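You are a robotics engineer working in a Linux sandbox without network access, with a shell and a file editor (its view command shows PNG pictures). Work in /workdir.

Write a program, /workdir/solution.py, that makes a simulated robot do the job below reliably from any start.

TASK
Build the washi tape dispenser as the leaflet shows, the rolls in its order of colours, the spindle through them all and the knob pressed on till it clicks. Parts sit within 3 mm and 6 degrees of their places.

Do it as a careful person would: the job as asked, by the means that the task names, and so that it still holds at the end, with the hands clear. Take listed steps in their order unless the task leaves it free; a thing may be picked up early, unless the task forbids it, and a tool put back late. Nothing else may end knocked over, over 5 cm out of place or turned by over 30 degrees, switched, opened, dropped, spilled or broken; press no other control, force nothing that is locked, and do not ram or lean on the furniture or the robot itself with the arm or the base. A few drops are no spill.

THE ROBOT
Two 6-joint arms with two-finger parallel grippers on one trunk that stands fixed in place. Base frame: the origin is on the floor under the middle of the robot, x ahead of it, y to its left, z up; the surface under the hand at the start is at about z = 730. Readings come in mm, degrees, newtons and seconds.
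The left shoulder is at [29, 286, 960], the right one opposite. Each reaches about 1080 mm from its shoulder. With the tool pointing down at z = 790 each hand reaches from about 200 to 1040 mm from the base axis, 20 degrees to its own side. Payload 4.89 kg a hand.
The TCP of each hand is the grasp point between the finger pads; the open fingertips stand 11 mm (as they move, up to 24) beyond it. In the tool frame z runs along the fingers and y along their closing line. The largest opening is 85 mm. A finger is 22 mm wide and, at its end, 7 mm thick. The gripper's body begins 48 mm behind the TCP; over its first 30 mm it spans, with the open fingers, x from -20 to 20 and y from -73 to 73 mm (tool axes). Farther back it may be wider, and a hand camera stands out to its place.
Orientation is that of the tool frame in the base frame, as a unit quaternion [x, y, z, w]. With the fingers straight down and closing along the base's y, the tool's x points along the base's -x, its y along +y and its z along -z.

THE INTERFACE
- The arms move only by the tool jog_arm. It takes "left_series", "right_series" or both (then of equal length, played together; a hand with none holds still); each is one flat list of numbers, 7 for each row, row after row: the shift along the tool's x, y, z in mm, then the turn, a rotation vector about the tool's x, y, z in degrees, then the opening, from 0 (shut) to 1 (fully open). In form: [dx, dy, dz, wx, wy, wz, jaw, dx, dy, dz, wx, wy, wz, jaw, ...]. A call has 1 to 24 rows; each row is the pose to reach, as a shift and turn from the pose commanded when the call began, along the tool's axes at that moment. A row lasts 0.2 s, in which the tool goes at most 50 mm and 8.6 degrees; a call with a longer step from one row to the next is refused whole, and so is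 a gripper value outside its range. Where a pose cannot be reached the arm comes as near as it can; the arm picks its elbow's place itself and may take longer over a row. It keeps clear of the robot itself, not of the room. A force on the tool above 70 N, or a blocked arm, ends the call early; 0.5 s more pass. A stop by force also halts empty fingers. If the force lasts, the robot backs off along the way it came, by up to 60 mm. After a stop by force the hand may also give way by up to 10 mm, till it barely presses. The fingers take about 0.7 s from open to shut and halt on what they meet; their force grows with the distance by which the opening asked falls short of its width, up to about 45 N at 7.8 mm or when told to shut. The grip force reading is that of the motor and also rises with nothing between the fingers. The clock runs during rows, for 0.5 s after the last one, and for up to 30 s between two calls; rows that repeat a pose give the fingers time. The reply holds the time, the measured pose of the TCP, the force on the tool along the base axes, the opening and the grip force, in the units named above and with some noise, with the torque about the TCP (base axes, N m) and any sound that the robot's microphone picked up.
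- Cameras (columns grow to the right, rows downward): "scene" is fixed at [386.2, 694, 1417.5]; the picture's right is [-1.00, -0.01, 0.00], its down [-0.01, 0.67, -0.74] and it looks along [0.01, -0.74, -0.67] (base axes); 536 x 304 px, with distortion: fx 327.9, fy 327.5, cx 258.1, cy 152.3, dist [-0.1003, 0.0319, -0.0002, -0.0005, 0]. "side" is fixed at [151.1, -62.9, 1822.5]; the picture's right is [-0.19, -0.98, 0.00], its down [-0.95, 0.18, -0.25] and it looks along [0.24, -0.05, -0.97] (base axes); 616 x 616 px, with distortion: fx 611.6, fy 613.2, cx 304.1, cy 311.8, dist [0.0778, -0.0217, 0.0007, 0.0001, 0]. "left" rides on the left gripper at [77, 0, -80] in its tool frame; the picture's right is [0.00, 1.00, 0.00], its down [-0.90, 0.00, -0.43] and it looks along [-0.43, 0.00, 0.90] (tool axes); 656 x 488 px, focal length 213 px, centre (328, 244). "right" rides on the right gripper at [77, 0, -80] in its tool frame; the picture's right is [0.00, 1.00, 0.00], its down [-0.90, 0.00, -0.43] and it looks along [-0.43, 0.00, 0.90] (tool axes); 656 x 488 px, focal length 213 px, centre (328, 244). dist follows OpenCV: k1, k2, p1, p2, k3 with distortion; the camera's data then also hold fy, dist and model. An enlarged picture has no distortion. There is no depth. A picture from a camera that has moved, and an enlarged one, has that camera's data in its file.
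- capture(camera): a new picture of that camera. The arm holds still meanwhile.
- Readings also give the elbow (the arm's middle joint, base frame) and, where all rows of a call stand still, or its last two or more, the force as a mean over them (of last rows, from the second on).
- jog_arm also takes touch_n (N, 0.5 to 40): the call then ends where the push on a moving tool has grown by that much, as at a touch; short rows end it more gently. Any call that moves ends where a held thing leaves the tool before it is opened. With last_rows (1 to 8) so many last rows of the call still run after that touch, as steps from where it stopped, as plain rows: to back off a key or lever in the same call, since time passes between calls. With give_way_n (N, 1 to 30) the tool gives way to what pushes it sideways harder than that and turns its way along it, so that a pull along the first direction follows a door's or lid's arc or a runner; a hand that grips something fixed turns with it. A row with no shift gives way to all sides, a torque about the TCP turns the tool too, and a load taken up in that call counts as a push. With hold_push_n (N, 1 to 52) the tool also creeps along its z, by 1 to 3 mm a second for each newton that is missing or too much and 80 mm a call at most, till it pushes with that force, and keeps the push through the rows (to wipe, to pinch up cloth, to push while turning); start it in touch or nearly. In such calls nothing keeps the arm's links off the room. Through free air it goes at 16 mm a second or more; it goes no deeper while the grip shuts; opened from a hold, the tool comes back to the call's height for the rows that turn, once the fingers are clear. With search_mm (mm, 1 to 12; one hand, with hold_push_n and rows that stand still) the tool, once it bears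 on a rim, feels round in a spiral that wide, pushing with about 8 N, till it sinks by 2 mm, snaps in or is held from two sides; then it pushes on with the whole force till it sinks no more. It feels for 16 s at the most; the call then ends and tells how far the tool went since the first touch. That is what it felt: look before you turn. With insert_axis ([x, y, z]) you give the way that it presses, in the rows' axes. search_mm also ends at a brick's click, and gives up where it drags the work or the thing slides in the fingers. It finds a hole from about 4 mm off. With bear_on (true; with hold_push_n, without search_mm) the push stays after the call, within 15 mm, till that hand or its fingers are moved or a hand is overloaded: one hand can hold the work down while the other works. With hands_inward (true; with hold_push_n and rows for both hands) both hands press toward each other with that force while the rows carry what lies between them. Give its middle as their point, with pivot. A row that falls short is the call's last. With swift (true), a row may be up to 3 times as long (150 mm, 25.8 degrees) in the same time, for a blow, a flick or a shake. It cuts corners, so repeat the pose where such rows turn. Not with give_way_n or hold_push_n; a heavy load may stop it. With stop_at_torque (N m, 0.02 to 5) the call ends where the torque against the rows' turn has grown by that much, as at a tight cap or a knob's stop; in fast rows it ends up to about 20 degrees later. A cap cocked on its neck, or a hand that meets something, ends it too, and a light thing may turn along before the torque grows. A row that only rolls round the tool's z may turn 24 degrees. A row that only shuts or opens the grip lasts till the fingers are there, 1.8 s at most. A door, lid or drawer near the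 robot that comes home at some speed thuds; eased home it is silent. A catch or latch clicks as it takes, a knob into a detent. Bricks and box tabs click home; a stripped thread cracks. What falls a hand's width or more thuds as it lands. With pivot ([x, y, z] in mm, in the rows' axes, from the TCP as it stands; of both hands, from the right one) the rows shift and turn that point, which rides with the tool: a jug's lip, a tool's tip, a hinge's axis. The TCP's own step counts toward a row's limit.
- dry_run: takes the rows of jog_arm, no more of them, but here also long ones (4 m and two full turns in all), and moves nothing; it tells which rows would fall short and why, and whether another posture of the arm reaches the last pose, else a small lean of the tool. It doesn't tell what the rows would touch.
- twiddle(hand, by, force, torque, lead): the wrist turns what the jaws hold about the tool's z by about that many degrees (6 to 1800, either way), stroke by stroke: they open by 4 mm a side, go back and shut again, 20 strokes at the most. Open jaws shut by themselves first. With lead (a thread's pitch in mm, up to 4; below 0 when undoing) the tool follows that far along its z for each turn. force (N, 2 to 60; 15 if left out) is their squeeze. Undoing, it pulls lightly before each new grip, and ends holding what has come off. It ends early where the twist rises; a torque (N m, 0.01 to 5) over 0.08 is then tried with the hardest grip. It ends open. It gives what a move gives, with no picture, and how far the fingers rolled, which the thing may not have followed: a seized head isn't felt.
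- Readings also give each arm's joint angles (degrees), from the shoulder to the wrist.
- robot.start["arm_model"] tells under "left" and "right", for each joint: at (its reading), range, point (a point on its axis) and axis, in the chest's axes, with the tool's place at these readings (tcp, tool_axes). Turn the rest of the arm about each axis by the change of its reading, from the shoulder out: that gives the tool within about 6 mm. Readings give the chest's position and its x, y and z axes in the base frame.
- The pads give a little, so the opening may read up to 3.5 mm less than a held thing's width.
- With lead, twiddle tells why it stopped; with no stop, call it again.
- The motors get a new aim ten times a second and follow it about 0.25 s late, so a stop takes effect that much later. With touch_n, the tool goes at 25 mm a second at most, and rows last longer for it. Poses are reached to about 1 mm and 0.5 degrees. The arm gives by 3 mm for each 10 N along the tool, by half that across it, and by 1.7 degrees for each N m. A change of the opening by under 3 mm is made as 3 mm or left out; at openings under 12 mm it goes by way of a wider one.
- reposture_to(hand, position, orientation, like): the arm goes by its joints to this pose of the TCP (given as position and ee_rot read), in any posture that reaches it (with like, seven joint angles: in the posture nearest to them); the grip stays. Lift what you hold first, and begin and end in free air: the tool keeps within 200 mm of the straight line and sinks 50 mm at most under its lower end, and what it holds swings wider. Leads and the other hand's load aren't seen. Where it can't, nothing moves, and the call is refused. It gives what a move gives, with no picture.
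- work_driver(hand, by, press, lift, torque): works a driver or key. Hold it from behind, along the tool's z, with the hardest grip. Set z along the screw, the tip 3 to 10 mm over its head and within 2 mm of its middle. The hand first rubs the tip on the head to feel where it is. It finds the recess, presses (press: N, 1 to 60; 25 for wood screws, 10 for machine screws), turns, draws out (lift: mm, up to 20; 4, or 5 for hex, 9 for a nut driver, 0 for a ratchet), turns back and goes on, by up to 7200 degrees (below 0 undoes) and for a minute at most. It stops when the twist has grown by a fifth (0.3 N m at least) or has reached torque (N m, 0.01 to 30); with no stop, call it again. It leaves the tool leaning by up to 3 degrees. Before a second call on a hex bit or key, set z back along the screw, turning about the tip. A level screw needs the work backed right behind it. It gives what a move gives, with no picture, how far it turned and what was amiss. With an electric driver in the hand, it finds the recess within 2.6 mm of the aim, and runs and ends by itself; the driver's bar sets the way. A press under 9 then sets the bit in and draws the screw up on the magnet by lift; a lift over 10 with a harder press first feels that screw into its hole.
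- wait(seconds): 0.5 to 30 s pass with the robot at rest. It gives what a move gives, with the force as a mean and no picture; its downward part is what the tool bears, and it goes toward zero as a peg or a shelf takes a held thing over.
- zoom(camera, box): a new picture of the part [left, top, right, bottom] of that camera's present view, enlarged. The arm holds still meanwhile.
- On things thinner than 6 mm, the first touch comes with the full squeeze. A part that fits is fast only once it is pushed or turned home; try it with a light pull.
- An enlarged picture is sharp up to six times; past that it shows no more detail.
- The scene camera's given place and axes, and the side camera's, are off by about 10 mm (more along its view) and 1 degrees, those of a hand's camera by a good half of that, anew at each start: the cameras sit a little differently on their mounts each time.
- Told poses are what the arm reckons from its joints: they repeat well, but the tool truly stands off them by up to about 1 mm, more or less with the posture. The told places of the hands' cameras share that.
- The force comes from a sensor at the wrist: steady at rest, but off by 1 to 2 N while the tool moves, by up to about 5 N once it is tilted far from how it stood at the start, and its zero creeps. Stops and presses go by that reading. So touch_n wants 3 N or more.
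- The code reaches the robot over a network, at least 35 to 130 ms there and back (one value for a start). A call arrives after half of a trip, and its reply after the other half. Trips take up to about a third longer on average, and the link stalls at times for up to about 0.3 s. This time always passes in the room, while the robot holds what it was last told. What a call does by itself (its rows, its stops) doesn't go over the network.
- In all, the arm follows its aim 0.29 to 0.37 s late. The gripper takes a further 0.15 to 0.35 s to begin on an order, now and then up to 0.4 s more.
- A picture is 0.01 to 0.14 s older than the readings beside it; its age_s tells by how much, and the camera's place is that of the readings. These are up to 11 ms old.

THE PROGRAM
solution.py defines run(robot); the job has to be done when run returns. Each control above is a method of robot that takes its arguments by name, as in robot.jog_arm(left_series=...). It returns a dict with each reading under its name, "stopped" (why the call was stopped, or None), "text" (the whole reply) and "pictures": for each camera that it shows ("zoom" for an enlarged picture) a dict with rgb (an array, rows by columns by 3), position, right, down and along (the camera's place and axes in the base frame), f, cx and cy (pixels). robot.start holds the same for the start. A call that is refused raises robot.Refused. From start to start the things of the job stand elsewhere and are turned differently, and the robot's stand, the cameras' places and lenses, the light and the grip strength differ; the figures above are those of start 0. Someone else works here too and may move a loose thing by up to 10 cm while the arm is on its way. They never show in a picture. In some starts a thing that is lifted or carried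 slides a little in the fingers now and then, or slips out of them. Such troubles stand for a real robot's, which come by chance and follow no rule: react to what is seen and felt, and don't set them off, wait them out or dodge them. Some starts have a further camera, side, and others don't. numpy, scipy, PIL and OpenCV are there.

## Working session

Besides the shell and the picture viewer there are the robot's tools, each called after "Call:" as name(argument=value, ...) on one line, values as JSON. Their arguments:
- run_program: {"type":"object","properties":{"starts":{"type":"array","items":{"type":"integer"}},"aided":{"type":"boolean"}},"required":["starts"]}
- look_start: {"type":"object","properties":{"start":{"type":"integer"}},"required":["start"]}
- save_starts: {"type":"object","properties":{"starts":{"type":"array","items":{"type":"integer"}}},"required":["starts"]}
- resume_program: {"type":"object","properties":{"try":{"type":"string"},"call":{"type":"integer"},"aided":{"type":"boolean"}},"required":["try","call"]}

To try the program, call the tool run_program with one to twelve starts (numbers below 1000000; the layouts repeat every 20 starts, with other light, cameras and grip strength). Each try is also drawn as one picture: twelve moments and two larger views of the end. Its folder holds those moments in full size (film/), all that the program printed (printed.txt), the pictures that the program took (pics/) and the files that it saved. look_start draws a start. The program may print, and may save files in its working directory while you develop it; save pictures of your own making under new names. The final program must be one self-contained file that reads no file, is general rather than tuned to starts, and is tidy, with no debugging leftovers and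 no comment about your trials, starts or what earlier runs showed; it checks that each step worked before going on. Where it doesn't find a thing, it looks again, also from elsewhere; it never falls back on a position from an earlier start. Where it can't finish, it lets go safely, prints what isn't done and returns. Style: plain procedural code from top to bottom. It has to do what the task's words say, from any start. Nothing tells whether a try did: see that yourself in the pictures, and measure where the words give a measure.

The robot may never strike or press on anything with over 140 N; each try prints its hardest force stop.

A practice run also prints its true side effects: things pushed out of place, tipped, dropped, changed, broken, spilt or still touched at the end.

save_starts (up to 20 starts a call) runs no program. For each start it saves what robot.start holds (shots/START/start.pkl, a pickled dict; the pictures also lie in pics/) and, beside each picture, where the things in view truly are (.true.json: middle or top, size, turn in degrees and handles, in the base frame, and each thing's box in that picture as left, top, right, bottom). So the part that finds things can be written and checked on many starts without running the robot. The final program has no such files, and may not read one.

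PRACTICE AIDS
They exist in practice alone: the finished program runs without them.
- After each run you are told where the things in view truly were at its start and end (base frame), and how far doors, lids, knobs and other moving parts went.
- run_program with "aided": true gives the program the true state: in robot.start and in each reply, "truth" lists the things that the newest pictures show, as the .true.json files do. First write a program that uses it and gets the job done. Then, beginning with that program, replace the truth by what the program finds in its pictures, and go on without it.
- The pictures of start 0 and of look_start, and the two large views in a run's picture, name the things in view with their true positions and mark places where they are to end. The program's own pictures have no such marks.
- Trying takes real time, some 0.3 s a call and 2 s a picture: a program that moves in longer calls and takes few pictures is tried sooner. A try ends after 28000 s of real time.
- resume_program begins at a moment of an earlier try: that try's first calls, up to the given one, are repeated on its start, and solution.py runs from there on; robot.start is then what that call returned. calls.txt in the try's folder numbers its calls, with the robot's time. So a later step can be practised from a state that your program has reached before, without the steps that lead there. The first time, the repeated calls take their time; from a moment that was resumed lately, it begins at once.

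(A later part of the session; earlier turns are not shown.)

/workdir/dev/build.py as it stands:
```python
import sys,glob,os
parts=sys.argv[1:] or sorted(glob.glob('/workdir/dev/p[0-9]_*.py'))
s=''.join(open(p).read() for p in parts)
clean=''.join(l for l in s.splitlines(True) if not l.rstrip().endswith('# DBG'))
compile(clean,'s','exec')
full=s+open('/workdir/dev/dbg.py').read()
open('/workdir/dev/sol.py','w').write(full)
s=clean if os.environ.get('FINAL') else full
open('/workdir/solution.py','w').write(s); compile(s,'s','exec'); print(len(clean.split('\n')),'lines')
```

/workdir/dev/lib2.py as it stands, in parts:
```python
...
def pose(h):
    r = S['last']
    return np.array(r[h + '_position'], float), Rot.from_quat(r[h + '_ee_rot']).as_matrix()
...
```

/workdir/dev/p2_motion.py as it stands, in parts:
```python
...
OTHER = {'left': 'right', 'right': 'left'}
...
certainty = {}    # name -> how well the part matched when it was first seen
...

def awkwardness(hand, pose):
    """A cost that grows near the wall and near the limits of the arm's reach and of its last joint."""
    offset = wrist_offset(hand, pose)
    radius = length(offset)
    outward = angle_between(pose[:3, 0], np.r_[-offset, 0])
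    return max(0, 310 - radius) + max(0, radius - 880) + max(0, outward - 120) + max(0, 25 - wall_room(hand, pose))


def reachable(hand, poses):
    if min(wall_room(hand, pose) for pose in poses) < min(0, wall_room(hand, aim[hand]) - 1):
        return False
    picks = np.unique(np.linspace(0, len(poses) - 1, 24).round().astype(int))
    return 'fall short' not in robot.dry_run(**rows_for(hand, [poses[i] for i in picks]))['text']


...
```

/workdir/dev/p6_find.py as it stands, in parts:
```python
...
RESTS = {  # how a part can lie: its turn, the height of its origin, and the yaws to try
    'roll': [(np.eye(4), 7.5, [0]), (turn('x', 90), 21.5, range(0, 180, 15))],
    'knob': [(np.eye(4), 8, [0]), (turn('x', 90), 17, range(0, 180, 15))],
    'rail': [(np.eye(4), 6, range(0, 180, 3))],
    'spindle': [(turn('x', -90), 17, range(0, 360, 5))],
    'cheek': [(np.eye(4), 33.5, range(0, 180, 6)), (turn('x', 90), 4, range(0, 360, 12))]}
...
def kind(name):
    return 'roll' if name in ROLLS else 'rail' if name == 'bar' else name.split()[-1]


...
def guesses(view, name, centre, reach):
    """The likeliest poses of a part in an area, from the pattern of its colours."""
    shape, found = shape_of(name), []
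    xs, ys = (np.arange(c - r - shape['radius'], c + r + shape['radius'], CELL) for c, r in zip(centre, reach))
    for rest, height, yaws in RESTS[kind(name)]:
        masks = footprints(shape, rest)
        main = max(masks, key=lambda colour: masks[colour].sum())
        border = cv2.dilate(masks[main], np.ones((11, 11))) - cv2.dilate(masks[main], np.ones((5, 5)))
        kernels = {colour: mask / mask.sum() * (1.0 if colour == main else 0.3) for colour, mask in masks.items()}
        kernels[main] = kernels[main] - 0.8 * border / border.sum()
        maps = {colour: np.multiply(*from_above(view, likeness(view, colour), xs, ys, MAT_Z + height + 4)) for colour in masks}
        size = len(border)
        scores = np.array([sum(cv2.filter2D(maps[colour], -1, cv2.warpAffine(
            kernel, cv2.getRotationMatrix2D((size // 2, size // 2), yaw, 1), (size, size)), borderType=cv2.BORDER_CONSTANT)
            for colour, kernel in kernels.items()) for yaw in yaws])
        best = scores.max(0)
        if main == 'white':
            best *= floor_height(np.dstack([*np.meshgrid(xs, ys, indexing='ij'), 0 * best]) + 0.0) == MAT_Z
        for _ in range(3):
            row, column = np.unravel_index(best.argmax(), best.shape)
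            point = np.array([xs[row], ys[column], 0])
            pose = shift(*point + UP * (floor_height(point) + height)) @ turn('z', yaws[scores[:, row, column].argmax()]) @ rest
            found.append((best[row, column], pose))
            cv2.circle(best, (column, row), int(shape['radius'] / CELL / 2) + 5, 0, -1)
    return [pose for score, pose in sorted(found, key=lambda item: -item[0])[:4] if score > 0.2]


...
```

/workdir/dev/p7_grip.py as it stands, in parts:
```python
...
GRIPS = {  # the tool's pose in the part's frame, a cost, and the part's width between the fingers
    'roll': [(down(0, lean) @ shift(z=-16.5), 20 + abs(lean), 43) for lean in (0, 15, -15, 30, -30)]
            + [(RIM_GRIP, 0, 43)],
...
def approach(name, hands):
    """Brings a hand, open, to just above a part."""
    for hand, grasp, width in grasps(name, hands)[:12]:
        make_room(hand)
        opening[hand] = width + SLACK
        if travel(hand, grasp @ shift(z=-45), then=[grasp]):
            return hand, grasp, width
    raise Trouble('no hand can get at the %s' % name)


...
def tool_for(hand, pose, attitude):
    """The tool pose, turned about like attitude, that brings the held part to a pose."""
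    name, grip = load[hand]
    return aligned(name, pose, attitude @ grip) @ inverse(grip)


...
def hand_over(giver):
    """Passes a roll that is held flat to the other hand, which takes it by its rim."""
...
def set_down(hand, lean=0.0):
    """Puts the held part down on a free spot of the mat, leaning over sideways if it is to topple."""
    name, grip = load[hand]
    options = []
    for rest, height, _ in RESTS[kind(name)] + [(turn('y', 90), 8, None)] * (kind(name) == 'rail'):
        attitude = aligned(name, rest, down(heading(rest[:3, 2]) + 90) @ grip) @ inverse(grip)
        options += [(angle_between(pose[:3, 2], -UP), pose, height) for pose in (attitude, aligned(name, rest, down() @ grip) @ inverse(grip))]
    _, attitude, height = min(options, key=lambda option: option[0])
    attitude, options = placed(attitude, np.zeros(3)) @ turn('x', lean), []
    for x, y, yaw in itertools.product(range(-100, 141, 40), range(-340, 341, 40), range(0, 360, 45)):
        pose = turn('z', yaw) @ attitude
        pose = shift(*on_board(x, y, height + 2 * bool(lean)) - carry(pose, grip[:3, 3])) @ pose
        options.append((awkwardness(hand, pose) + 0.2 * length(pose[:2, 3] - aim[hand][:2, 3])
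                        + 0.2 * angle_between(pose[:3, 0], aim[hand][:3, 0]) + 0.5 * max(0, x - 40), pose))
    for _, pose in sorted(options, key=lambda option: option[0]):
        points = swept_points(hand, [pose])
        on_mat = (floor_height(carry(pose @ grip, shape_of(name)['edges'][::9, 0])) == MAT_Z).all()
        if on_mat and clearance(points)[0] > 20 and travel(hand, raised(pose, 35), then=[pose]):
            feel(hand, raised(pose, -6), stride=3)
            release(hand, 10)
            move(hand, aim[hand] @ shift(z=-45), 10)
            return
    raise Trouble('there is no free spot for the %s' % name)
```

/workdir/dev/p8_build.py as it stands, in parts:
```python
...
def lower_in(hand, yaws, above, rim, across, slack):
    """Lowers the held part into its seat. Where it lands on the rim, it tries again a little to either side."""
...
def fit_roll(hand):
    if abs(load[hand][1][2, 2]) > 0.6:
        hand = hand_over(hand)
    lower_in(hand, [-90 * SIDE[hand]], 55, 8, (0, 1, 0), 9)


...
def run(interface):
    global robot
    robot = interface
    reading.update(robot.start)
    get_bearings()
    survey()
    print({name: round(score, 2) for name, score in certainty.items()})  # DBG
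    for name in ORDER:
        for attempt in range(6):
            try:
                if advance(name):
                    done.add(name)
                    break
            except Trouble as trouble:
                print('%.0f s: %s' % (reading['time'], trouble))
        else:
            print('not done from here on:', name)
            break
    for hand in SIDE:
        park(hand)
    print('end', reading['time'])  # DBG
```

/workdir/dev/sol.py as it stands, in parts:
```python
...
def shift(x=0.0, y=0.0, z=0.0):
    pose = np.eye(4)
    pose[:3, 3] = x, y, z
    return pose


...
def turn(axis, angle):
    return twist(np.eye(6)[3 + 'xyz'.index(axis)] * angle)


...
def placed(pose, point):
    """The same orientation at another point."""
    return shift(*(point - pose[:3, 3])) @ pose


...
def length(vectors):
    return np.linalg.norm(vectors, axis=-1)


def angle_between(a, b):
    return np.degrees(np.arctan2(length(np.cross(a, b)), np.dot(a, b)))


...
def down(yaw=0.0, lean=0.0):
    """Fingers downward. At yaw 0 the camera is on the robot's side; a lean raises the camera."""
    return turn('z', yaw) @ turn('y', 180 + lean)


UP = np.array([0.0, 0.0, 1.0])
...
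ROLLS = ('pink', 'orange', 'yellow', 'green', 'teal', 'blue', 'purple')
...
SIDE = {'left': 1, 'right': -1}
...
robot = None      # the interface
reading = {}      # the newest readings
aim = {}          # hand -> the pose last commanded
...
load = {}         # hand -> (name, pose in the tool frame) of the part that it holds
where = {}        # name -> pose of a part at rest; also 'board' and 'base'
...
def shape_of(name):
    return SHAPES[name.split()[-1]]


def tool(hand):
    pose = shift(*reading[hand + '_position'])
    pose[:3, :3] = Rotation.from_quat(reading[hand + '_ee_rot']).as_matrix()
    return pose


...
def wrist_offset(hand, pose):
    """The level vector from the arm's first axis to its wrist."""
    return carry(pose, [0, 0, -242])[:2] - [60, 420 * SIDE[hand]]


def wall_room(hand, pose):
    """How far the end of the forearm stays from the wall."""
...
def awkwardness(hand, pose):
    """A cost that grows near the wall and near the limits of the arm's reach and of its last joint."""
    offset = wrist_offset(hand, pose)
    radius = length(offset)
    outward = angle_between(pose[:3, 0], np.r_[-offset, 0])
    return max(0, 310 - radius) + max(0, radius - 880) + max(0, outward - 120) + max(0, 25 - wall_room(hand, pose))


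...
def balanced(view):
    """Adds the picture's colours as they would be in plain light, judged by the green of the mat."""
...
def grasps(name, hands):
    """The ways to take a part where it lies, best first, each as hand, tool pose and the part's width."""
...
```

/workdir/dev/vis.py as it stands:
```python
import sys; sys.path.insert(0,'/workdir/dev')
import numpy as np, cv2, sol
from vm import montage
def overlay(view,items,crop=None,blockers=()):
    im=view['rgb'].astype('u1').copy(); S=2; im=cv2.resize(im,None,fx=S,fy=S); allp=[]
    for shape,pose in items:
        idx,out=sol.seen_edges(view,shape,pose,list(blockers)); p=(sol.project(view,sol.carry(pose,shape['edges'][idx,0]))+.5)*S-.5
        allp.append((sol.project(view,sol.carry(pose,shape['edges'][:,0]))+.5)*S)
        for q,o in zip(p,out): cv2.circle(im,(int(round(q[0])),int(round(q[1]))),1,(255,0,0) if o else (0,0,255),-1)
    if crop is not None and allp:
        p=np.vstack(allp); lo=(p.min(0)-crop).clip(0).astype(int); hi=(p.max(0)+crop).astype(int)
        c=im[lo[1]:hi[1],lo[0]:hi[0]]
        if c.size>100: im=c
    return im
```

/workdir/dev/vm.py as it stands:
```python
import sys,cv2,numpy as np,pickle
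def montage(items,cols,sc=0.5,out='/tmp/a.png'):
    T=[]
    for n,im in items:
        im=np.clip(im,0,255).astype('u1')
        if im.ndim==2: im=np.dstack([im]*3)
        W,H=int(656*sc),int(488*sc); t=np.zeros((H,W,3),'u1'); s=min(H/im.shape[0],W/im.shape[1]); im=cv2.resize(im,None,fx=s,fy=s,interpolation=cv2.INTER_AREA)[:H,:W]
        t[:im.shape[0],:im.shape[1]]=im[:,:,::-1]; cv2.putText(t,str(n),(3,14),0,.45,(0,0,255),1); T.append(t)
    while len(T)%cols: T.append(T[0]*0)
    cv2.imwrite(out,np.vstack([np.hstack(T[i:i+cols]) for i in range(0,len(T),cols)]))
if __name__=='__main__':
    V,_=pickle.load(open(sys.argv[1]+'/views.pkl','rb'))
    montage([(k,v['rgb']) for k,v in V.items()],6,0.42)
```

Call:
run_program(starts=[0], aided=true)

```text
start 0: the program ran to its end; ended at 238 s after 315 calls; force stops 0; side effects: none; picture: runs/012_start0/film.png
truly, at the start (base frame, mm): white cheek middle [370.0, 100.0, 766.0], turned 0.0 degrees; white cheek middle [290.0, 100.0, 766.0], turned 0.0 degrees; pink washi roll middle [222.0, -333.0, 745.0], turned 62.0 degrees; orange washi roll middle [330.0, -347.0, 745.0], turned -132.0 degrees; yellow washi roll middle [267.0, -491.0, 745.0], turned 124.0 degrees; green washi roll middle [408.0, -489.0, 745.0], turned 144.0 degrees; teal washi roll middle [522.0, -363.0, 745.0], turned -1.0 degrees; blue washi roll middle [398.0, -284.0, 745.0], turned 2.0 degrees; purple washi roll middle [238.0, -405.0, 745.0], turned 24.0 degrees; wooden spindle middle [495.0, -116.0, 756.0], turned -81.0 degrees; gold front bar middle [250.0, 258.0, 744.0], turned -117.0 degrees; wooden back rail middle [505.0, 125.0, 751.0], turned -90.0 degrees; red end knob middle [368.0, 275.0, 746.0],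 turned 122.0 degrees; dispenser leaflet middle [714.0, -77.0, 863.0], turned -75.0 degrees; shut green tin middle [607.0, 375.0, 740.0], turned -85.0 degrees; shut purple tin middle [500.0, 380.0, 740.0], turned -78.0 degrees
truly, at the end (base frame, mm): white cheek middle [365.0, -196.0, 774.0], turned 89.0 degrees; white cheek middle [365.0, -43.0, 774.0], turned 90.0 degrees; pink washi roll middle [222.0, -333.0, 745.0], turned 62.0 degrees; orange washi roll middle [330.0, -347.0, 745.0], turned -132.0 degrees; yellow washi roll middle [267.0, -491.0, 745.0], turned 124.0 degrees; green washi roll middle [408.0, -489.0, 745.0], turned 144.0 degrees; teal washi roll middle [522.0, -363.0, 745.0], turned -1.0 degrees; blue washi roll middle [398.0, -284.0, 745.0], turned 2.0 degrees; purple washi roll middle [238.0, -405.0, 745.0], turned 24.0 degrees; wooden spindle middle [495.0, -116.0, 756.0], turned -81.0 degrees; gold front bar middle [250.0, 258.0, 744.0], turned -117.0 degrees; wooden back rail middle [505.0, 125.0, 751.0], turned -90.0 degrees; red end knob middle [368.0, 275.0, 746.0], turned 122.0 degrees; shut purple tin middle [500.0, 380.0, 740.0], turned -78.0 degrees; red ribbon reel middle [500.0, -620.0, 739.0], turned -90.0 degrees; blue ribbon reel middle [595.0, -615.0, 739.0], turned -90.0 degrees
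at64(0.49), 'green': np.float64(0.34), 'purple': np.float64(0.34), 'spindle': np.float64(0.75), 'knob': np.float64(0.72), 'rail': np.float64(0.4), 'bar': np.float64(0.67), 'pink': np.float64(0.5), 'orange': np.float64(0.46), 'teal': np.float64(0.3), 'blue': np.float64(0.36)}
  confirm left cheek 0.85 [290.6 100.4 771.5] tilt 0 [0.6 0.4 5.5] t77
  hover left cheek 0.91 [290.7 100.3 771.3] tilt 0 [0.7 0.3 5.3] t81
  took left cheek left 8.1 [-0.4 -0.3  0.2 -0.   0.2 -0. ]
  held left cheek 0.78 [0.1 0.3 0.2] [ 0.   0.  31.5] [-0.3 -0.3 28.7]
  base [ 0.   0.4  0.2 -0.  -0.  -0. ] 0.84
  lower left cheek 0 [-0.2 -0.6 10.4] [ 0.   0.4 -0.4]
  lower left cheek 0.7 [-0.1 -0.4 10.5] [ 0.8 -1.1 -0.4]
  lower left cheek -0.7 [ 0.7 -0.4 11.3] [0.9 0.5 0.6]
  held left cheek 0.79 [ 0.  -0.6  0. ] [-0.5  0.  31.9] [ 0.   0.  31.5]
  base [-0.1  0.5  0.3 -0.  -0.  -0.1] 0.83
  lower left cheek 0 [ 0.2 -0.4  1.1] [0.1 0.6 0.9]
  confirm left cheek 0.96 [366.2 -42.7 779.5] tilt 1 [1.2 0.3 5.5] t129
  seated? left cheek [0.4 0.1 0.7] [-1.1 -0.2  0.5]
  confirm right cheek 0.14 [544.2 -41.5 771.5] tilt 0 [179.2   1.5  -2.5] t133
  confirm right cheek 0.00 [ 498.2 -192.7  771.5] tilt 0 [ 133.2 -149.7   -2.5] t138
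  confirm right cheek 0.00 [ 395.6 -275.   771.5] tilt 0 [  30.6 -232.    -2.5] t144
  confirm right cheek 0.88 [370.8 100.4 771.5] tilt 1 [ 80.8   0.4 -25.5] t151
  hover right cheek 0.94 [371.4 100.4 771.7] tilt 1 [ 81.4   0.4 -25.3] t153
  took right cheek left 8.1 [-0.3  0.9  0.1  0.  -0.1 -0. ]
  held right cheek 0.85 [-0.2 -0.2 -0.1] [-0.7  0.1 28.9] [-0.3  0.8 28.6]
  base [ 0.1  0.1  0.2  0.  -0.  -0. ] 0.70
  lower right cheek 0 [0.2 0.5 0.6] [ 1.1 -0.2  0.2]
  confirm right cheek 0.94 [ 366.1 -195.3  779.8] tilt 1 [   1.1 -152.3    5.8] t180
  seated? right cheek [-0.   0.9  1.2] [-1.2 -0.3 -0.5]
  confirm pink 0.89 [ 221.8 -332.7  744.7] tilt 22 [-0.2  0.3 -0.3] t187
191 s: no hand can get at the pink
  confirm pink 0.87 [ 222.1 -332.7  745.2] tilt 22 [0.1 0.3 0.2] t196
200 s: no hand can get at the pink
  confirm pink 0.88 [ 222.3 -332.7  745.5] tilt 22 [0.3 0.3 0.5] t206
210 s: no hand can get at the pink
  confirm pink 0.87 [ 222.2 -332.4  745.5] tilt 22 [0.2 0.6 0.5] t215
219 s: no hand can get at the pink
  confirm pink 0.89 [ 222.1 -332.8  745.4] tilt 22 [0.1 0.2 0.4] t224
228 s: no hand can get at the pink
  confirm pink 0.90 [ 222.1 -332.8  745.4] tilt 22 [0.1 0.2 0.4] t233
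237 s: no hand can get at the pink
not done from here on: pink
end 236.8
```

```bash
cd /workdir && cat > dev/dbg.py <<'E'


# ==== development wrapper ====
import pickle as _pk, traceback as _tb, sys as _sys
_run = run
TRUTH, VIEWS, EVENTS = {}, [], []
class _Rec:
    def __init__(s, r):
        s.r = r; s.start = r.start; s.Refused = r.Refused; s.log = [('start', {}, s.pack(r.start))]
    def pack(s, rep):
        return {k: v for k, v in rep.items() if k != 'pictures'}
    def __getattr__(s, name):
        def call(**kw):
            try: rep = getattr(s.r, name)(**kw)
            except s.r.Refused as e:
                s.log.append((name, kw, {'refused': str(e)})); raise
            s.log.append((name, kw, s.pack(rep)))
            text = rep.get('text', '')
            if name == 'jog_arm':
                odd = [l for l in text.split('\n') if not l.startswith(('left_', 'right_', 'time', 'chest')) and 'as much as was asked' not in l and 'joints allow' not in l]
                if odd: print('   >> call', len(s.log) - 1, [l[:150] for l in odd])
            if 'truth' in rep: TRUTH.update({t['name'] + (str(round(t['centre'][0] / 40)) + str(round(t['centre'][1] / 40)) if 'cheek' in t['name'] else ''): t for t in rep['truth']})
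            return rep
        return call
def note(tag, name, pose, score):
    key = {'rail': 'wooden back rail', 'bar': 'gold front bar'}.get(name, name.split()[-1])
    T = [t for n, t in TRUTH.items() if (key + ' washi' in n if name in ROLLS else key in n and 'washi' not in n)]
    e = min((pose[:3, 3] - t['centre'] for t in T), key=length).round(1) if T else ''
    print(' ', tag, name, '%.2f' % score, pose[:3, 3].round(1), 'tilt %.0f' % angle_between(pose[:3, 2], UP), e, 't%.0f v%d c%d' % (reading['time'], len(VIEWS) - 1, len(robot.log) - 1))
np.set_printoptions(suppress=True, linewidth=200)
_photo = photo
def photo(hand, points=None):
    v = _photo(hand, points)
    f = _sys._getframe(1)
    VIEWS.append(dict({k: x for k, x in v.items() if k not in ('image', 'burnt', 'likeness', 'rgb')}, png=cv2.imencode('.png', v['rgb'])[1].tobytes(),
                      tag=f.f_code.co_name + '<' + f.f_back.f_code.co_name, call=len(robot.log) - 1,
                      state=_pk.dumps(dict(where=where, load=load, reading={k: x for k, x in reading.items() if k not in ('pictures', 'truth')}, aim=aim, opening=opening, mount=mount, lens=lens, begun=begun, done=done, failed=failed))))
    return v
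class _Tee:
    def __init__(s): s.f = open('trace.txt', 'w')
    def write(s, t): s.f.write(t)
    def flush(s): s.f.flush()
def run(r):
    rec = _Rec(r); out = _sys.stdout; _sys.stdout = _Tee()
    try: _run(rec)
    except Exception: print(_tb.format_exc()[-1500:])
    _sys.stdout.flush(); _sys.stdout = out
    print(''.join(l for l in open('trace.txt') if not l.startswith((' ', 'cal')))[-900:])
    _pk.dump(VIEWS, open('views.pkl', 'wb'))
    _pk.dump(rec.log, open('log.pkl', 'wb'))
E
cat > dev/rp.py <<'E'
import sys; sys.path.insert(0,'/workdir/dev')
import pickle, glob, numpy as np, cv2, sol
from vis import overlay, montage
from sol import *
def rundir(r): return r if '/' in str(r) else sorted(glob.glob('/workdir/runs/*_start%s'%r))[-1]
def views(r): return pickle.load(open(rundir(r)+'/views.pkl','rb'))
def restore(v):
    st=pickle.loads(v['state'])
    for k,x in st.items():
        g=getattr(sol,k); g.clear(); g.update(x)
    v['rgb']=cv2.imdecode(np.frombuffer(v['png'],'u1'),1)
    return balanced(v)
def state_after(V,i):
    return pickle.loads(V[min(i+1,len(V)-1)]['state'])
if __name__=='__main__':
    V=views(sys.argv[1]); it=[]
    if len(sys.argv)==2: print(' '.join('%d:%s'%(i,v['tag'].split('<')[-1]) for i,v in enumerate(V))); sys.exit()
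    for i in map(int,sys.argv[2:]):
        v=restore(V[i]); st=state_after(V,i)
        items=[(shape_of(n),p) for n,p in st['where'].items() if n!='board']+[(shape_of(n),sol.tool(h)@g) for h,(n,g) in st['load'].items() if h in sol.load]
        it.append(('%d %s'%(i,v['tag']),overlay(v,items,blockers=items)))
    n=len(it); montage(it,min(n,2 if n<=4 else 3),1.2 if n<=2 else 1.0 if n<=4 else 0.75)
E
cat > /tmp/t.py <<'E'
import sys; sys.path.insert(0,'/workdir/dev')
import pickle, sol; from sol import *
st=pickle.load(open('runs/012_start0/state.pkl','rb')); where.update(st['where'])
L=pickle.load(open('runs/012_start0/log.pkl','rb'))
for h in SIDE: aim[h]=shift(400,0,900)@down()
for h,g,w in grasps('pink',['right','left'])[:12]: print(h,g[:3,3].round(),g[:3,2].round(2),g[:3,0].round(2),awkwardness(h,g).round(),length(wrist_offset(h,g)).round(),wall_room(h,g).round())
for n,k,r in L[-22:]: print(n,r.get('text','')[:260].replace('\n','|') if n=='dry_run' else '')
E
python3 dev/build.py; python3 /tmp/t.py
```

```text
1341 linesTraceback (most recent call last):
  File "/tmp/t.py", line 6, in <module>
    for h,g,w in grasps('pink',['right','left'])[:12]: print(h,g[:3,3].round(),g[:3,2].round(2),g[:3,0].round(2),awkwardness(h,g).round(),length(wrist_offset(h,g)).round(),wall_room(h,g).round())
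                                                                                                                 ^^^^^^^^^^^^^^^^^^^^^^
AttributeError: 'int' object has no attribute 'round'
```

```bash
cd /workdir && sed -i 's/awkwardness(h,g).round()/round(awkwardness(h,g))/' /tmp/t.py && python3 /tmp/t.py; python3 - <<'E'
import pickle
s=pickle.load(open('/workdir/shots/0/start.pkl','rb'))
for h in ('left','right'):
    m=s['arm_model'][h]
    print(h, m if not isinstance(m,dict) else {k:v for k,v in m.items() if k!='joints'})
    if isinstance(m,dict) and 'joints' in m:
        for j in m['joints']: print('  ',j)
E
```

```text
left [ 216. -333.  761.] [ 0.38 -0.   -0.93] [-0.93  0.   -0.38] 0 755.0 457.0
left [ 216. -333.  761.] [ 0.38 -0.   -0.93] [-0.89 -0.26 -0.37] 0 755.0 457.0
left [ 216. -333.  761.] [ 0.38 -0.   -0.93] [-0.89  0.26 -0.37] 0 755.0 457.0
left [ 216. -333.  761.] [ 0.38 -0.   -0.93] [-0.8  -0.5  -0.33] 0 755.0 457.0
left [ 216. -333.  761.] [ 0.38 -0.   -0.93] [-0.8   0.5  -0.33] 0 755.0 457.0
left [ 220. -333.  762.] [ 0.13 -0.   -0.99] [-0.99  0.   -0.13] 0 764.0 471.0
left [ 216. -333.  761.] [ 0.38 -0.   -0.93] [ 0.93 -0.    0.38] 0 755.0 457.0
left [ 216. -333.  761.] [ 0.38 -0.   -0.93] [ 0.89 -0.26  0.37] 0 755.0 457.0
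left [ 216. -333.  761.] [ 0.38 -0.   -0.93] [0.89 0.26 0.37] 0 755.0 457.0
left [ 216. -333.  762.] [ 0.38 -0.   -0.93] [-0.65  0.71 -0.27] 0 755.0 456.0
left [ 216. -333.  761.] [ 0.38 -0.   -0.93] [0.8  0.5  0.33] 0 755.0 457.0
left [ 220. -332.  762.] [ 0.14 -0.07 -0.99] [-0.96 -0.25 -0.11] 0 746.0 489.0
dry_run left hand would fall short: row 14, 15, 16, 17, 18, 19, 20, 21, 22, 23, 24 (row 14: the arm would meet the other arm; short by 18.0 mm and 1.0 degrees; no clear posture reaches the last pose from here)
dry_run left hand would fall short: row 12, 13, 14, 15, 17, 18, 19, 20, 21, 22, 23, 24 (row 12: joint 6 at its end (1 is at the shoulder); short by 6.0 mm and 45.0 degrees; no clear posture reaches the last pose from here)
dry_run left hand would fall short: row 15, 16, 17, 18, 19, 20, 21, 22, 23, 24 (row 15: the arm would meet the other arm; short by 21.0 mm and 1.0 degrees; no clear posture reaches the last pose from here)
dry_run left hand would fall short: row 9, 10, 11, 12, 17, 18, 19, 20, 21, 22, 23, 24 (row 9: joint 6 at its end (1 is at the shoulder); short by 22.0 mm and 12.0 degrees; no clear posture reaches the last pose from here)
dry_run left hand would fall short: row 14, 15, 16, 17, 18, 19, 20, 21, 22, 23, 24 (row 14: the arm would meet the other arm; short by 32.0 mm and 2.0 degrees; no clear posture reaches the last pose from here)
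dry_run left hand would fall short: row 12, 13, 14, 15, 16, 17, 18, 19, 20, 21, 22, 23, 24 (row 12: joint 6 at its end (1 is at the shoulder); short by 6.0 mm and 52.0 degrees; no clear posture reaches the last pose from here)
dry_run left hand would fall short: row 15, 16, 17, 18, 19, 20, 21, 22, 23, 24 (row 15: the arm would meet the other arm; short by 29.0 mm and 2.0 degrees; no clear posture reaches the last pose from here)
dry_run left hand would fall short: row 9, 10, 11, 12, 17, 18, 19, 20, 21, 22, 23, 24 (row 9: joint 6 at its end (1 is at the shoulder); short by 11.0 mm and 6.0 degrees; no clear posture reaches the last pose from here)
dry_run left hand would fall short: row 15, 16, 17, 18, 19, 20, 21, 22, 23, 24 (row 15: the arm would meet the other arm; short by 22.0 mm and 0.0 degrees; no clear posture reaches the last pose from here)
dry_run left hand would fall short: row 9, 10, 11, 18, 19, 20, 21, 22, 23, 24 (row 9: joint 6 at its end (1 is at the shoulder); short by 14.0 mm and 8.0 degrees; no clear posture reaches the last pose from here)
dry_run left hand would fall short: row 13, 14, 15, 16, 17, 18, 19, 20, 21, 22, 23, 24 (row 13: joint 6 at its end (1 is at the shoulder); short by 21.0 mm and 6.0 degrees; no clear posture reaches the last pose from here)
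dry_run left hand would fall short: row 15, 16, 17, 18, 19, 20, 21, 22, 23, 24 (row 15: the arm would meet the other arm; short by 21.0 mm and 6.0 degrees; no clear posture reaches the last pose from here)
dry_run left hand would fall short: row 13, 14, 15, 16, 17, 18, 19, 20, 21, 22, 23, 24 (row 13: joint 6 at its end (1 is at the shoulder); short by 4.0 mm and 1.0 degrees; no clear posture reaches the last pose from here)
dry_run left hand would fall short: row 15, 16, 17, 18, 19, 20, 21, 22, 23, 24 (row 15: the arm would meet the other arm; short by 10.0 mm and 3.0 degrees; no clear posture reaches the last pose from here)
dry_run left hand would fall short: row 15, 16, 17, 18, 19, 20, 21, 22, 23, 24 (row 15: the arm would meet the other arm; short by 40.0 mm and 11.0 degrees; no clear posture reaches the last pose from here)
dry_run left hand would fall short: row 12, 13, 14, 15, 16, 17, 18, 19, 20, 21, 22, 23, 24 (row 12: joint 6 at its end (1 is at the shoulder); short by 14.0 mm and 5.0 degrees; no clear posture reaches the last pose from here)
dry_run left hand would fall short: row 15, 16, 17, 18, 19, 20, 21, 22, 23, 24 (row 15: the arm would meet the other arm; short by 32.0 mm and 3.0 degrees; no clear posture reaches the last pose from here)
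dry_run left hand would fall short: row 9, 10, 11, 12, 13, 17, 18, 19, 20, 21, 22, 23, 24 (row 9: joint 6 at its end (1 is at the shoulder); short by 8.0 mm and 4.0 degrees; no clear posture reaches the last pose from here)
dry_run left hand would fall short: row 14, 15, 16, 17, 18, 19, 20, 21, 22, 23, 24 (row 14: the arm would meet the other arm; short by 7.0 mm and 2.0 degrees; no clear posture reaches the last pose from here)
dry_run left hand would fall short: row 12, 13, 14, 15, 16, 17, 18, 19, 20, 21, 22, 23, 24 (row 12: joint 6 at its end (1 is at the shoulder); short by 30.0 mm and 10.0 degrees; no clear posture reaches the last pose from here)
dry_run left hand would fall short: row 15, 16, 17, 18, 19, 20, 21, 22, 23, 24 (row 15: the arm would meet the other arm; short by 29.0 mm and 1.0 degrees; no clear posture reaches the last pose from here; it does with the tool turned by [15.0, 26.0, 0.0] degrees abou
dry_run left hand would fall short: row 12, 13, 14, 15, 18, 19, 20, 21, 22, 23, 24 (row 12: joint 6 at its end (1 is at the shoulder); short by 5.0 mm and 45.0 degrees; no clear posture reaches the last pose from here; it does with the tool turned by [15.0, 26.0, 0.0]
left {'at': [13.0, 16.66, 0.0, 87.13, 103.79, 90.01, 13.07], 'range': [[-170.0, 170.0], [-95.0, 112.0], [0.0, 0.0], [2.0, 164.0], [-66.0, 273.0], [-170.0, 170.0], [-175.0, 175.0]], 'point': [[60.0, 420.0, 0.0], [29.0, 285.5, 0.0], [29.0, 285.5, 0.0], [177.2, 385.8, 407.2], [548.1, 300.1, 313.7], [519.5, 176.4, 313.7], [617.0, 153.9, 213.7]], 'axis': [[0.0, 0.0, -1.0], [0.2249, 0.9744, 0.0], [0.0, 0.0, 0.0], [0.2249, 0.9744, 0.0], [-0.2249, -0.9744, 0.0], [0.9744, -0.2249, -0.0001], [0.0, -0.0002, 1.0]], 'slides': [False, False, False, False, False, False, False], 'tcp': [617.0, 153.9, 71.7], 'tool_axes':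 [[-1.0, -0.0012, 0.0], [-0.0012, 1.0, 0.0002], [0.0, 0.0002, -1.0]]}
right {'at': [-4.51, -0.88, 0.0, 102.19, 101.3, 90.0, -4.51], 'range': [[-170.0, 170.0], [-95.0, 112.0], [0.0, 0.0], [2.0, 164.0], [-66.0, 273.0], [-170.0, 170.0], [-175.0, 175.0]], 'point': [[60.0, -420.0, 0.0], [70.9, -282.4, 0.0], [70.9, -282.4, 0.0], [54.0, -412.5, 424.9], [437.2, -442.7, 348.1], [447.2, -316.1, 348.1], [546.9, -324.0, 248.1]], 'axis': [[0.0, 0.0, 1.0], [0.0787, 0.9969, 0.0], [0.0, 0.0, 0.0], [0.0787, 0.9969, 0.0], [-0.0787, -0.9969, 0.0], [-0.9969, 0.0787, 0.0001], [-0.0001, 0.0, -1.0]], 'slides': [False, False, False, False, False, False, False], 'tcp': [546.9, -324.0, 106.0], 'tool_axes': [[-1.0, 0.0001, 0.0001], [0.0001, 1.0, 0.0], [-0.0001, 0.0, -1.0]]}
```

```bash
cd /workdir/dev && cat > ed.py <<'E'
def sub(f,a,b,n=1):
    f='/workdir/dev/'+f; s=open(f).read(); assert a in s,(f,a); open(f,'w').write(s.replace(a,b,n))
def between(f,a,b,new):
    f='/workdir/dev/'+f; s=open(f).read(); i=s.index(a); j=s.index(b,i) if b else len(s); open(f,'w').write(s[:i]+new+s[j:])
E
python3 - <<'E'
from ed import *
between('p2_motion.py','def awkwardness','def reachable','''def awkwardness(hand, pose):
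    """A cost that grows near the wall, near either shoulder, and near the limits of reach and of the last joint."""
    offset = wrist_offset(hand, pose)
    excess = [320 - length(offset), 2 * (280 - length(offset)), length(offset) - 870, 2 * (length(offset) - 910),
              2 * (400 - length(wrist_offset(OTHER[hand], pose))), 25 - wall_room(hand, pose),
              angle_between(pose[:3, 0], np.r_[-offset, 0]) - 120]
    return np.maximum(excess, 0).sum()


''')
sub('p7_grip.py',"20 + abs(lean), 43) for lean in (0, 15, -15, 30, -30)]","20 + abs(lean) + 60 * (lean > 30), 43) for lean in (0, 15, -15, 28, -28, 45)]")
sub('p7_grip.py',"grasps(name, hands)[:12]","grasps(name, hands)[:20]")
sub('p8_build.py','''    if abs(load[hand][1][2, 2]) > 0.6:
        hand = hand_over(hand)
    lower_in(hand, [-90 * SIDE[hand]], 55, 8, (0, 1, 0), 9)
''','''    slant = np.degrees(np.arccos(abs(load[hand][1][2, 2])))
    if 33 < slant < 70:
        set_down(hand)
    else:
        hand = hand_over(hand) if slant < 45 else hand
        lower_in(hand, [-90 * SIDE[hand]], 55, 8, (0, 1, 0), 9)
''')
sub('p6_find.py','''    return [pose for score, pose in sorted(found, key=lambda item: -item[0])[:4] if score > 0.2]
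''','''    holders = [where['board'] @ shift(x, 220, 33.5) @ turn('z', 90) for x in (5, -75) if kind(name) == 'cheek']
    return holders + [pose for score, pose in sorted(found, key=lambda item: -item[0])[:4] if score > 0.2]
''')
between('p7_grip.py','''    options = []
    for rest, height, _ in RESTS''','''    attitude, options = placed(''','''    options = []
    for rest, height, _ in RESTS[kind(name)] + [(turn('y', 90), 8, None)] * (kind(name) == 'rail'):
        for yaw in range(0, 360, 90):
            attitude = tool_for(hand, rest, down(yaw))
            options.append((angle_between(attitude[:3, 2], -UP) + height, attitude, height))
    _, attitude, height = min(options, key=lambda option: option[0])
''')
sub('p8_build.py',"print({name: round(score, 2) for name, score in certainty.items()})","print(' ', {name: round(float(score), 2) for name, score in certainty.items()})")
E
cd .. && python3 dev/build.py
```

```text
1347 lines
```

Call:
run_program(starts=[0,3], aided=true)

```text
start 0: the program ran to its end; ended at 469 s after 390 calls; force stops 0; side effects: none; picture: runs/013_start0/film.png
truly, at the start (base frame, mm): white cheek middle [370.0, 100.0, 766.0], turned 0.0 degrees; white cheek middle [290.0, 100.0, 766.0], turned 0.0 degrees; pink washi roll middle [222.0, -333.0, 745.0], turned 62.0 degrees; orange washi roll middle [330.0, -347.0, 745.0], turned -132.0 degrees; yellow washi roll middle [267.0, -491.0, 745.0], turned 124.0 degrees; green washi roll middle [408.0, -489.0, 745.0], turned 144.0 degrees; teal washi roll middle [522.0, -363.0, 745.0], turned -1.0 degrees; blue washi roll middle [398.0, -284.0, 745.0], turned 2.0 degrees; purple washi roll middle [238.0, -405.0, 745.0], turned 24.0 degrees; wooden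 spindle middle [495.0, -116.0, 756.0], turned -81.0 degrees; gold front bar middle [250.0, 258.0, 744.0], turned -117.0 degrees; wooden back rail middle [505.0, 125.0, 751.0], turned -90.0 degrees; red end knob middle [368.0, 275.0, 746.0], turned 122.0 degrees; dispenser leaflet middle [714.0, -77.0, 863.0], turned -75.0 degrees; shut green tin middle [607.0, 375.0, 740.0], turned -85.0 degrees; shut purple tin middle [500.0, 380.0, 740.0], turned -78.0 degrees
truly, at the end (base frame, mm): white cheek middle [365.0, -197.0, 774.0], turned 90.0 degrees; white cheek middle [365.0, -43.0, 774.0], turned 90.0 degrees; pink washi roll middle [365.0, -62.0, 779.0], turned 0.0 degrees; orange washi roll middle [365.0, -80.0, 779.0], turned -180.0 degrees; yellow washi roll middle [267.0, -491.0, 745.0], turned 124.0 degrees; green washi roll middle [408.0, -489.0, 745.0], turned 144.0 degrees; teal washi roll middle [522.0, -363.0, 745.0], turned -1.0 degrees; blue washi roll middle [398.0, -284.0, 745.0], turned 2.0 degrees; purple washi roll middle [238.0, -405.0, 745.0], turned 24.0 degrees; wooden spindle middle [495.0, -116.0, 756.0], turned -81.0 degrees; gold front bar middle [250.0, 258.0, 744.0], turned -117.0 degrees; wooden back rail middle [505.0, 125.0, 751.0], turned -90.0 degrees; red end knob middle [368.0, 275.0, 746.0], turned 122.0 degrees; red ribbon reel middle [500.0, -620.0, 739.0], turned -90.0 degrees; shut purple tin middle [500.0, 380.0, 740.0], turned -78.0 degrees; blue ribbon reel middle [595.0, -615.0, 739.0], turned -90.0 degrees
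190 s: the right cheek does not go into its place
357 s: the yellow is no longer where it was
373 s: the yellow is no longer where it was
391 s: the yellow is no longer where it was
436 s: the yellow is no longer where it was
452 s: the yellow is no longer where it was
468 s: the yellow is no longer where it was
not done from here on: yellow
Traceback (most recent call last):
<run_path>.Trouble: the left arm found no way

start 3: the program ran to its end; ended at 139 s after 190 calls; force stops 0; side effects: none; picture: runs/013_start3/film.png
truly, at the start (base frame, mm): white cheek middle [370.0, 50.0, 766.0], turned 0.0 degrees; white cheek middle [290.0, 50.0, 766.0], turned 0.0 degrees; pink washi roll middle [232.0, -513.0, 745.0], turned -144.0 degrees; orange washi roll middle [229.0, -31.0, 745.0], turned 47.0 degrees; yellow washi roll middle [522.0, -324.0, 745.0], turned 173.0 degrees; green washi roll middle [308.0, -358.0, 745.0], turned -166.0 degrees; teal washi roll middle [318.0, -581.0, 743.0], turned -13.0 degrees; blue washi roll middle [425.0, -496.0, 745.0], turned 99.0 degrees; purple washi roll middle [255.0, -228.0, 745.0], turned -125.0 degrees; wooden spindle middle [495.0, -166.0, 756.0], turned -87.0 degrees; gold front bar middle [343.0, 224.0, 744.0], turned -19.0 degrees; wooden back rail middle [517.0, 161.0, 744.0], turned 110.0 degrees; red end knob middle [241.0, -109.0, 746.0], turned 92.0 degrees; red ribbon reel middle [500.0, -670.0, 739.0], turned -90.0 degrees; blue ribbon reel middle [595.0, -665.0, 739.0], turned -90.0 degrees; white ribbon reel middle [552.0, -732.0, 739.0], turned -90.0 degrees
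truly, at the end (base frame, mm): white cheek middle [365.0, -247.0, 774.0], turned -90.0 degrees; white cheek middle [365.0, -94.0, 774.0], turned 90.0 degrees; pink washi roll middle [232.0, -513.0, 745.0], turned -144.0 degrees; orange washi roll middle [229.0, -31.0, 745.0], turned 47.0 degrees; yellow washi roll middle [522.0, -324.0, 745.0], turned 173.0 degrees; green washi roll middle [308.0, -358.0, 745.0], turned -166.0 degrees; teal washi roll middle [318.0, -581.0, 743.0], turned -13.0 degrees; blue washi roll middle [425.0, -496.0, 745.0], turned 99.0 degrees; purple washi roll middle [255.0, -228.0, 745.0], turned -125.0 degrees; wooden spindle middle [495.0, -166.0, 756.0], turned -87.0 degrees; gold front bar middle [343.0, 224.0, 744.0], turned -19.0 degrees; wooden back rail middle [517.0, 161.0, 744.0], turned 110.0 degrees; red end knob middle [241.0, -109.0, 746.0], turned 92.0 degrees; dispenser base middle [365.0, -170.0, 752.0], turned -90.0 degrees; green project board middle [385.0, -170.0, 738.0], turned -90.0 degrees; red ribbon reel middle [500.0, -670.0, 739.0], turned -90.0 degrees
134 s: the left arm found no way
134 s: the left arm found no way
134 s: the left arm found no way
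134 s: the left arm found no way
134 s: the left arm found no way
not done from here on: right cheek
Traceback (most recent call last):
<run_path>.Trouble: the left arm found no way
```

```bash
cd /workdir && cut -c1-200 runs/013_start0/trace.txt; echo ------; tail -32 runs/013_start3/trace.txt | cut -c1-200
```

```text
cal right 4 True [ 364.7 -119.7  738.     0.     0.     0. ] [ 6.8  1.2 -4.  -0.1 -0.1 -0.1]
cal left 4 True [ 365.9 -119.8  738.     0.     0.     0.1] [ 1.5  4.1 -1.4  0.4 -0.1 -0.3]
  {'left cheek': 0.87, 'right cheek': 0.67, 'yellow': 0.5, 'purple': 0.34, 'spindle': 0.76, 'knob': 0.69, 'rail': 0.41, 'bar': 0.68, 'pink': 0.53, 'orange': 0.46, 'teal': 0.3, 'blue': 0.36, 'green': 0
  confirm left cheek 0.88 [290.7 100.3 771.5] tilt 0 [0.7 0.3 5.5] t72 v13 c50
  hover left cheek 0.95 [290.7 100.2 771.3] tilt 0 [0.7 0.2 5.3] t76 v14 c53
  took left cheek left 8.1 [-0.1  0.4 -0.   0.1 -0.3  0. ]
  held left cheek 0.82 [-0.   0.2 -0. ] [-0.4  0.1 28.4] [-0.3  0.4 28.5]
  base [-0.   0.3  0.3 -0.  -0.  -0. ] 0.85
  lower left cheek 0 [-0.6 -0.1  0.8] [1.4 0.4 0.8]
  confirm left cheek 0.93 [365.8 -42.7 779.6] tilt 1 [0.8 0.3 5.6] t101 v16 c74
  seated? left cheek [-0.   0.3  0.8] [-1.4 -0.  -0.2]
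  confirm right cheek 0.93 [370.8 100.5 771.7] tilt 0 [0.8 0.5 5.7] t103 v17 c77
  hover right cheek 0.93 [370.8 100.4 771.7] tilt 0 [0.8 0.4 5.7] t107 v18 c80
  took right cheek left 8.1 [ 0.  -0.2  0.6  0.1 -0.4 -0.1]
  held right cheek 0.82 [-0.  -1.2  0. ] [ 0.2 -0.2 31.9] [-0.2 -0.2 29.1]
  base [ 0.  -0.1  0.4  0.  -0.  -0. ] 0.80
  lower right cheek 0 [0.2 0.2 4.5] [-0.8  0.1  0.9]
  lower right cheek 0.7 [ 0.1 -0.8  4.5] [0.2 0.4 0.5]
  lower right cheek -0.7 [ 0.2  0.  12.6] [ 0.5  0.7 -0.8]
  held right cheek 0.87 [-0.   1.3  0.1] [-0.3  0.  34.7] [ 0.2 -0.2 31.9]
  base [ 0.2  0.   0.4  0.  -0.  -0. ] 0.77
  lower right cheek 0 [-0.2  0.2  9.5] [ 0.4  0.2 -0.3]
  lower right cheek 1.4 [-0.  -0.5  9.2] [ 0.  -0.9 -0.5]
  lower right cheek -1.4 [ 0.7  0.  11. ] [1.7 0.3 0.1]
  held right cheek 0.89 [-0.  -0.3  0. ] [-0.6  0.1 34.8] [-0.3  0.  34.7]
  base [ 0.2  0.   0.3 -0.  -0.  -0. ] 0.75
  lower right cheek 2.1 [ 0.6  0.4 10.8] [0.6 0.7 0.4]
  lower right cheek -2.1 [ 0.6 -0.4 10.9] [0.8 1.  0.1]
190 s: the right cheek does not go into its place
  held right cheek 0.89 [-0.1 -0.  -0.1] [-1.1 -0.3 35. ] [-0.6  0.1 34.8]
  base [ 0.4 -0.1  0.2  0.  -0.  -0.1] 0.75
  lower right cheek 0 [-0.2 -0.2  0.7] [0.9 0.7 0.4]
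  confirm right cheek 0.92 [ 365.9 -196.2  779.5] tilt 0 [0.9 0.8 5.5] t206 v23 c166
  seated? right cheek [-0.4  0.1  0.7] [0.1 0.2 0.2]
  confirm pink 0.89 [ 222.1 -332.9  744.6] tilt 22 [ 0.1  0.1 -0.4] t214 v24 c171
  hover pink 0.89 [ 222.2 -332.6  744.6] tilt 22 [ 0.2  0.4 -0.4] t218 v25 c174
  took pink right 41.4 [-0.2  0.3  0.5  0.1 -0.1 -0.2]
  confirm pink 0.97 [ 305.5 -459.6  746.7] tilt 1 [-0.5  0.4  1.7] t238 v26 c187
  hover pink 0.90 [ 305.6 -459.6  746.6] tilt 1 [-0.4  0.4  1.6] t240 v27 c190
  took pink right 41.1 [-0.1  0.2  0.2 -0.  -0.2 -0.1]
  held pink 0.83 [-0.  -0.6 -0. ] [-1.  -0.5 19.2] [-0.2  0.2 18. ]
  meet [1.1 0.7 0.2] 0.6
  held pink 0.76 [-0.   0.6 -0. ] [ 0.9  0.5 17.4] [ 2.3 -0.4 15.9]
  base [ 0.3  0.1  0.4 -0.   0.   0. ] 0.67
  lower pink 0 [ 0.1 -0.4 -1.4] [0.6 0.7 0.6]
  confirm pink 0.57 [366.3 -62.3 777.5] tilt 91 [ 1.3 -0.3 -1.5] t289 v31 c227
  seated? pink [ 0.2  0.  -1.4] [ 0.6 -0.1  0. ]
  confirm orange 0.95 [ 329.7 -346.8  746.3] tilt 0 [-0.3  0.2  1.3] t296 v32 c232
  hover orange 0.94 [ 329.6 -346.9  746.3] tilt 0 [-0.4  0.1  1.3] t298 v33 c235
  took orange right 41.4 [ 0.6 -0.7  0.7 -0.4  0.1 -0.4]
  held orange 0.90 [-0.  -0.6  0. ] [-0.1 -0.7 20. ] [ 0.6 -0.6 18.7]
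  meet [0.9 0.5 0.7] 0.7
  held orange 0.85 [ 0.   0.8 -0.1] [-0.2  0.3 16.9] [ 1.2  0.7 15.4]
  base [ 0.2  0.3  0.4 -0.   0.   0. ] 0.73
  lower orange 0 [ 0.3  0.2 -1.4] [ 0.4  0.5 -0.3]
  confirm orange 0.77 [366.1 -80.4 777. ] tilt 91 [ 1.1 -0.4 -2. ] t345 v37 c271
  seated? orange [ 0.   0.9 -1.9] [ 0.8  0.1 -0. ]
  confirm yellow 0.46 [242.3 236.4 760.1] tilt 90 [-24.7 727.4  15.1] t349 v38 c274
  hover yellow 0.03 [242.4 236.7 760.1] tilt 90 [-24.6 727.7  15.1] t357 v39 c284
357 s: the yellow is no longer where it was
  confirm yellow 0.45 [242.7 236.5 760.1] tilt 91 [-24.3 727.5  15.1] t365 v40 c288
  hover yellow 0.02 [242.4 235.9 760.1] tilt 91 [-24.6 726.9  15.1] t373 v41 c298
373 s: the yellow is no longer where it was
  confirm yellow 0.47 [242.4 236.3 759.9] tilt 91 [-24.6 727.3  14.9] t380 v42 c302
  hover yellow 0.01 [242.4 236.3 760.1] tilt 91 [-24.6 727.3  15.1] t391 v43 c318
391 s: the yellow is no longer where it was
  confirm yellow 0.44 [242.2 236.4 760.1] tilt 91 [-24.8 727.4  15.1] t399 v44 c326
  confirm yellow 0.45 [258.4 267.8 759.4] tilt 91 [ -8.6 758.8  14.4] t404 v46 c332
  confirm yellow 0.45 [243.5 238.9 760.3] tilt 90 [-23.5 729.9  15.3] t422 v48 c344
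  confirm yellow 0.45 [245.6 243.4 760. ] tilt 90 [-21.4 734.4  15. ] t428 v50 c350
  hover yellow 0.03 [245.6 243.4 760.2] tilt 90 [-21.4 734.4  15.2] t436 v51 c360
436 s: the yellow is no longer where it was
  confirm yellow 0.46 [245.9 243.6 760.2] tilt 91 [-21.1 734.6  15.2] t444 v52 c364
  hover yellow 0.02 [246.  243.7 760.4] tilt 91 [-21.  734.7  15.4] t452 v53 c374
452 s: the yellow is no longer where it was
  confirm yellow 0.45 [246.  243.7 760.4] tilt 91 [-21.  734.7  15.4] t460 v54 c378
  hover yellow 0.02 [246.  243.6 761. ] tilt 91 [-21.  734.6  16. ] t468 v55 c388
468 s: the yellow is no longer where it was
not done from here on: yellow
Traceback (most recent call last):
  File "solution.py", line 1408, in run
    try: _run(rec)
         ~~~~^^^^^
  File "solution.py", line 1362, in run
    park(hand)
    ~~~~^^^^^^
  File "solution.py", line 434, in park
    go(hand, rest)
    ~~^^^^^^^^^^^^
  File "solution.py", line 427, in go
    raise Trouble('the %s arm found no way' % hand)
<run_path>.Trouble: the left arm found no way

------
  took left cheek left 8.0 [ 0.6  0.5 -0.1 -0.  -0.1  0.1]
  held left cheek 0.79 [-0.1 -0.3 -0.3] [ 0.6  0.1 28.6] [ 0.6  0.5 28.4]
  base [ 0.   0.2  0.4 -0.  -0.  -0. ] 0.78
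  lower left cheek 0 [-0.3 -0.3  1.1] [ 0.  -0.4  0.4]
  confirm left cheek 0.95 [366.1 -93.3 779.9] tilt 0 [1.1 0.7 5.9] t103 v16 c74
  seated? left cheek [ 0.1 -0.2  1. ] [-0.  -0.1 -0.1]
  confirm right cheek 0.89 [370.8  50.5 770.7] tilt 0 [0.8 0.5 4.7] t105 v17 c77
  hover right cheek 0.96 [370.5  50.5 771.3] tilt 0 [0.5 0.5 5.3] t109 v18 c80
  took right cheek left 8.0 [-0.1 -0.1  0.6  0.2 -0.  -0. ]
  held right cheek 0.95 [-0.3 -0.1 -0. ] [-0.4 -0.5 29.2] [-0.1 -0.2 29.1]
  base [-0.2  0.1  0.1 -0.   0.  -0.1] 0.74
  lower right cheek 0 [-0.1 -0.3  0.8] [ 0.  -0.1  0.6]
134 s: the left arm found no way
134 s: the left arm found no way
134 s: the left arm found no way
134 s: the left arm found no way
134 s: the left arm found no way
not done from here on: right cheek
Traceback (most recent call last):
  File "solution.py", line 1408, in run
    try: _run(rec)
         ~~~~^^^^^
  File "solution.py", line 1362, in run
    park(hand)
    ~~~~^^^^^^
  File "solution.py", line 434, in park
    go(hand, rest)
    ~~^^^^^^^^^^^^
  File "solution.py", line 427, in go
    raise Trouble('the %s arm found no way' % hand)
<run_path>.Trouble: the left arm found no way
```

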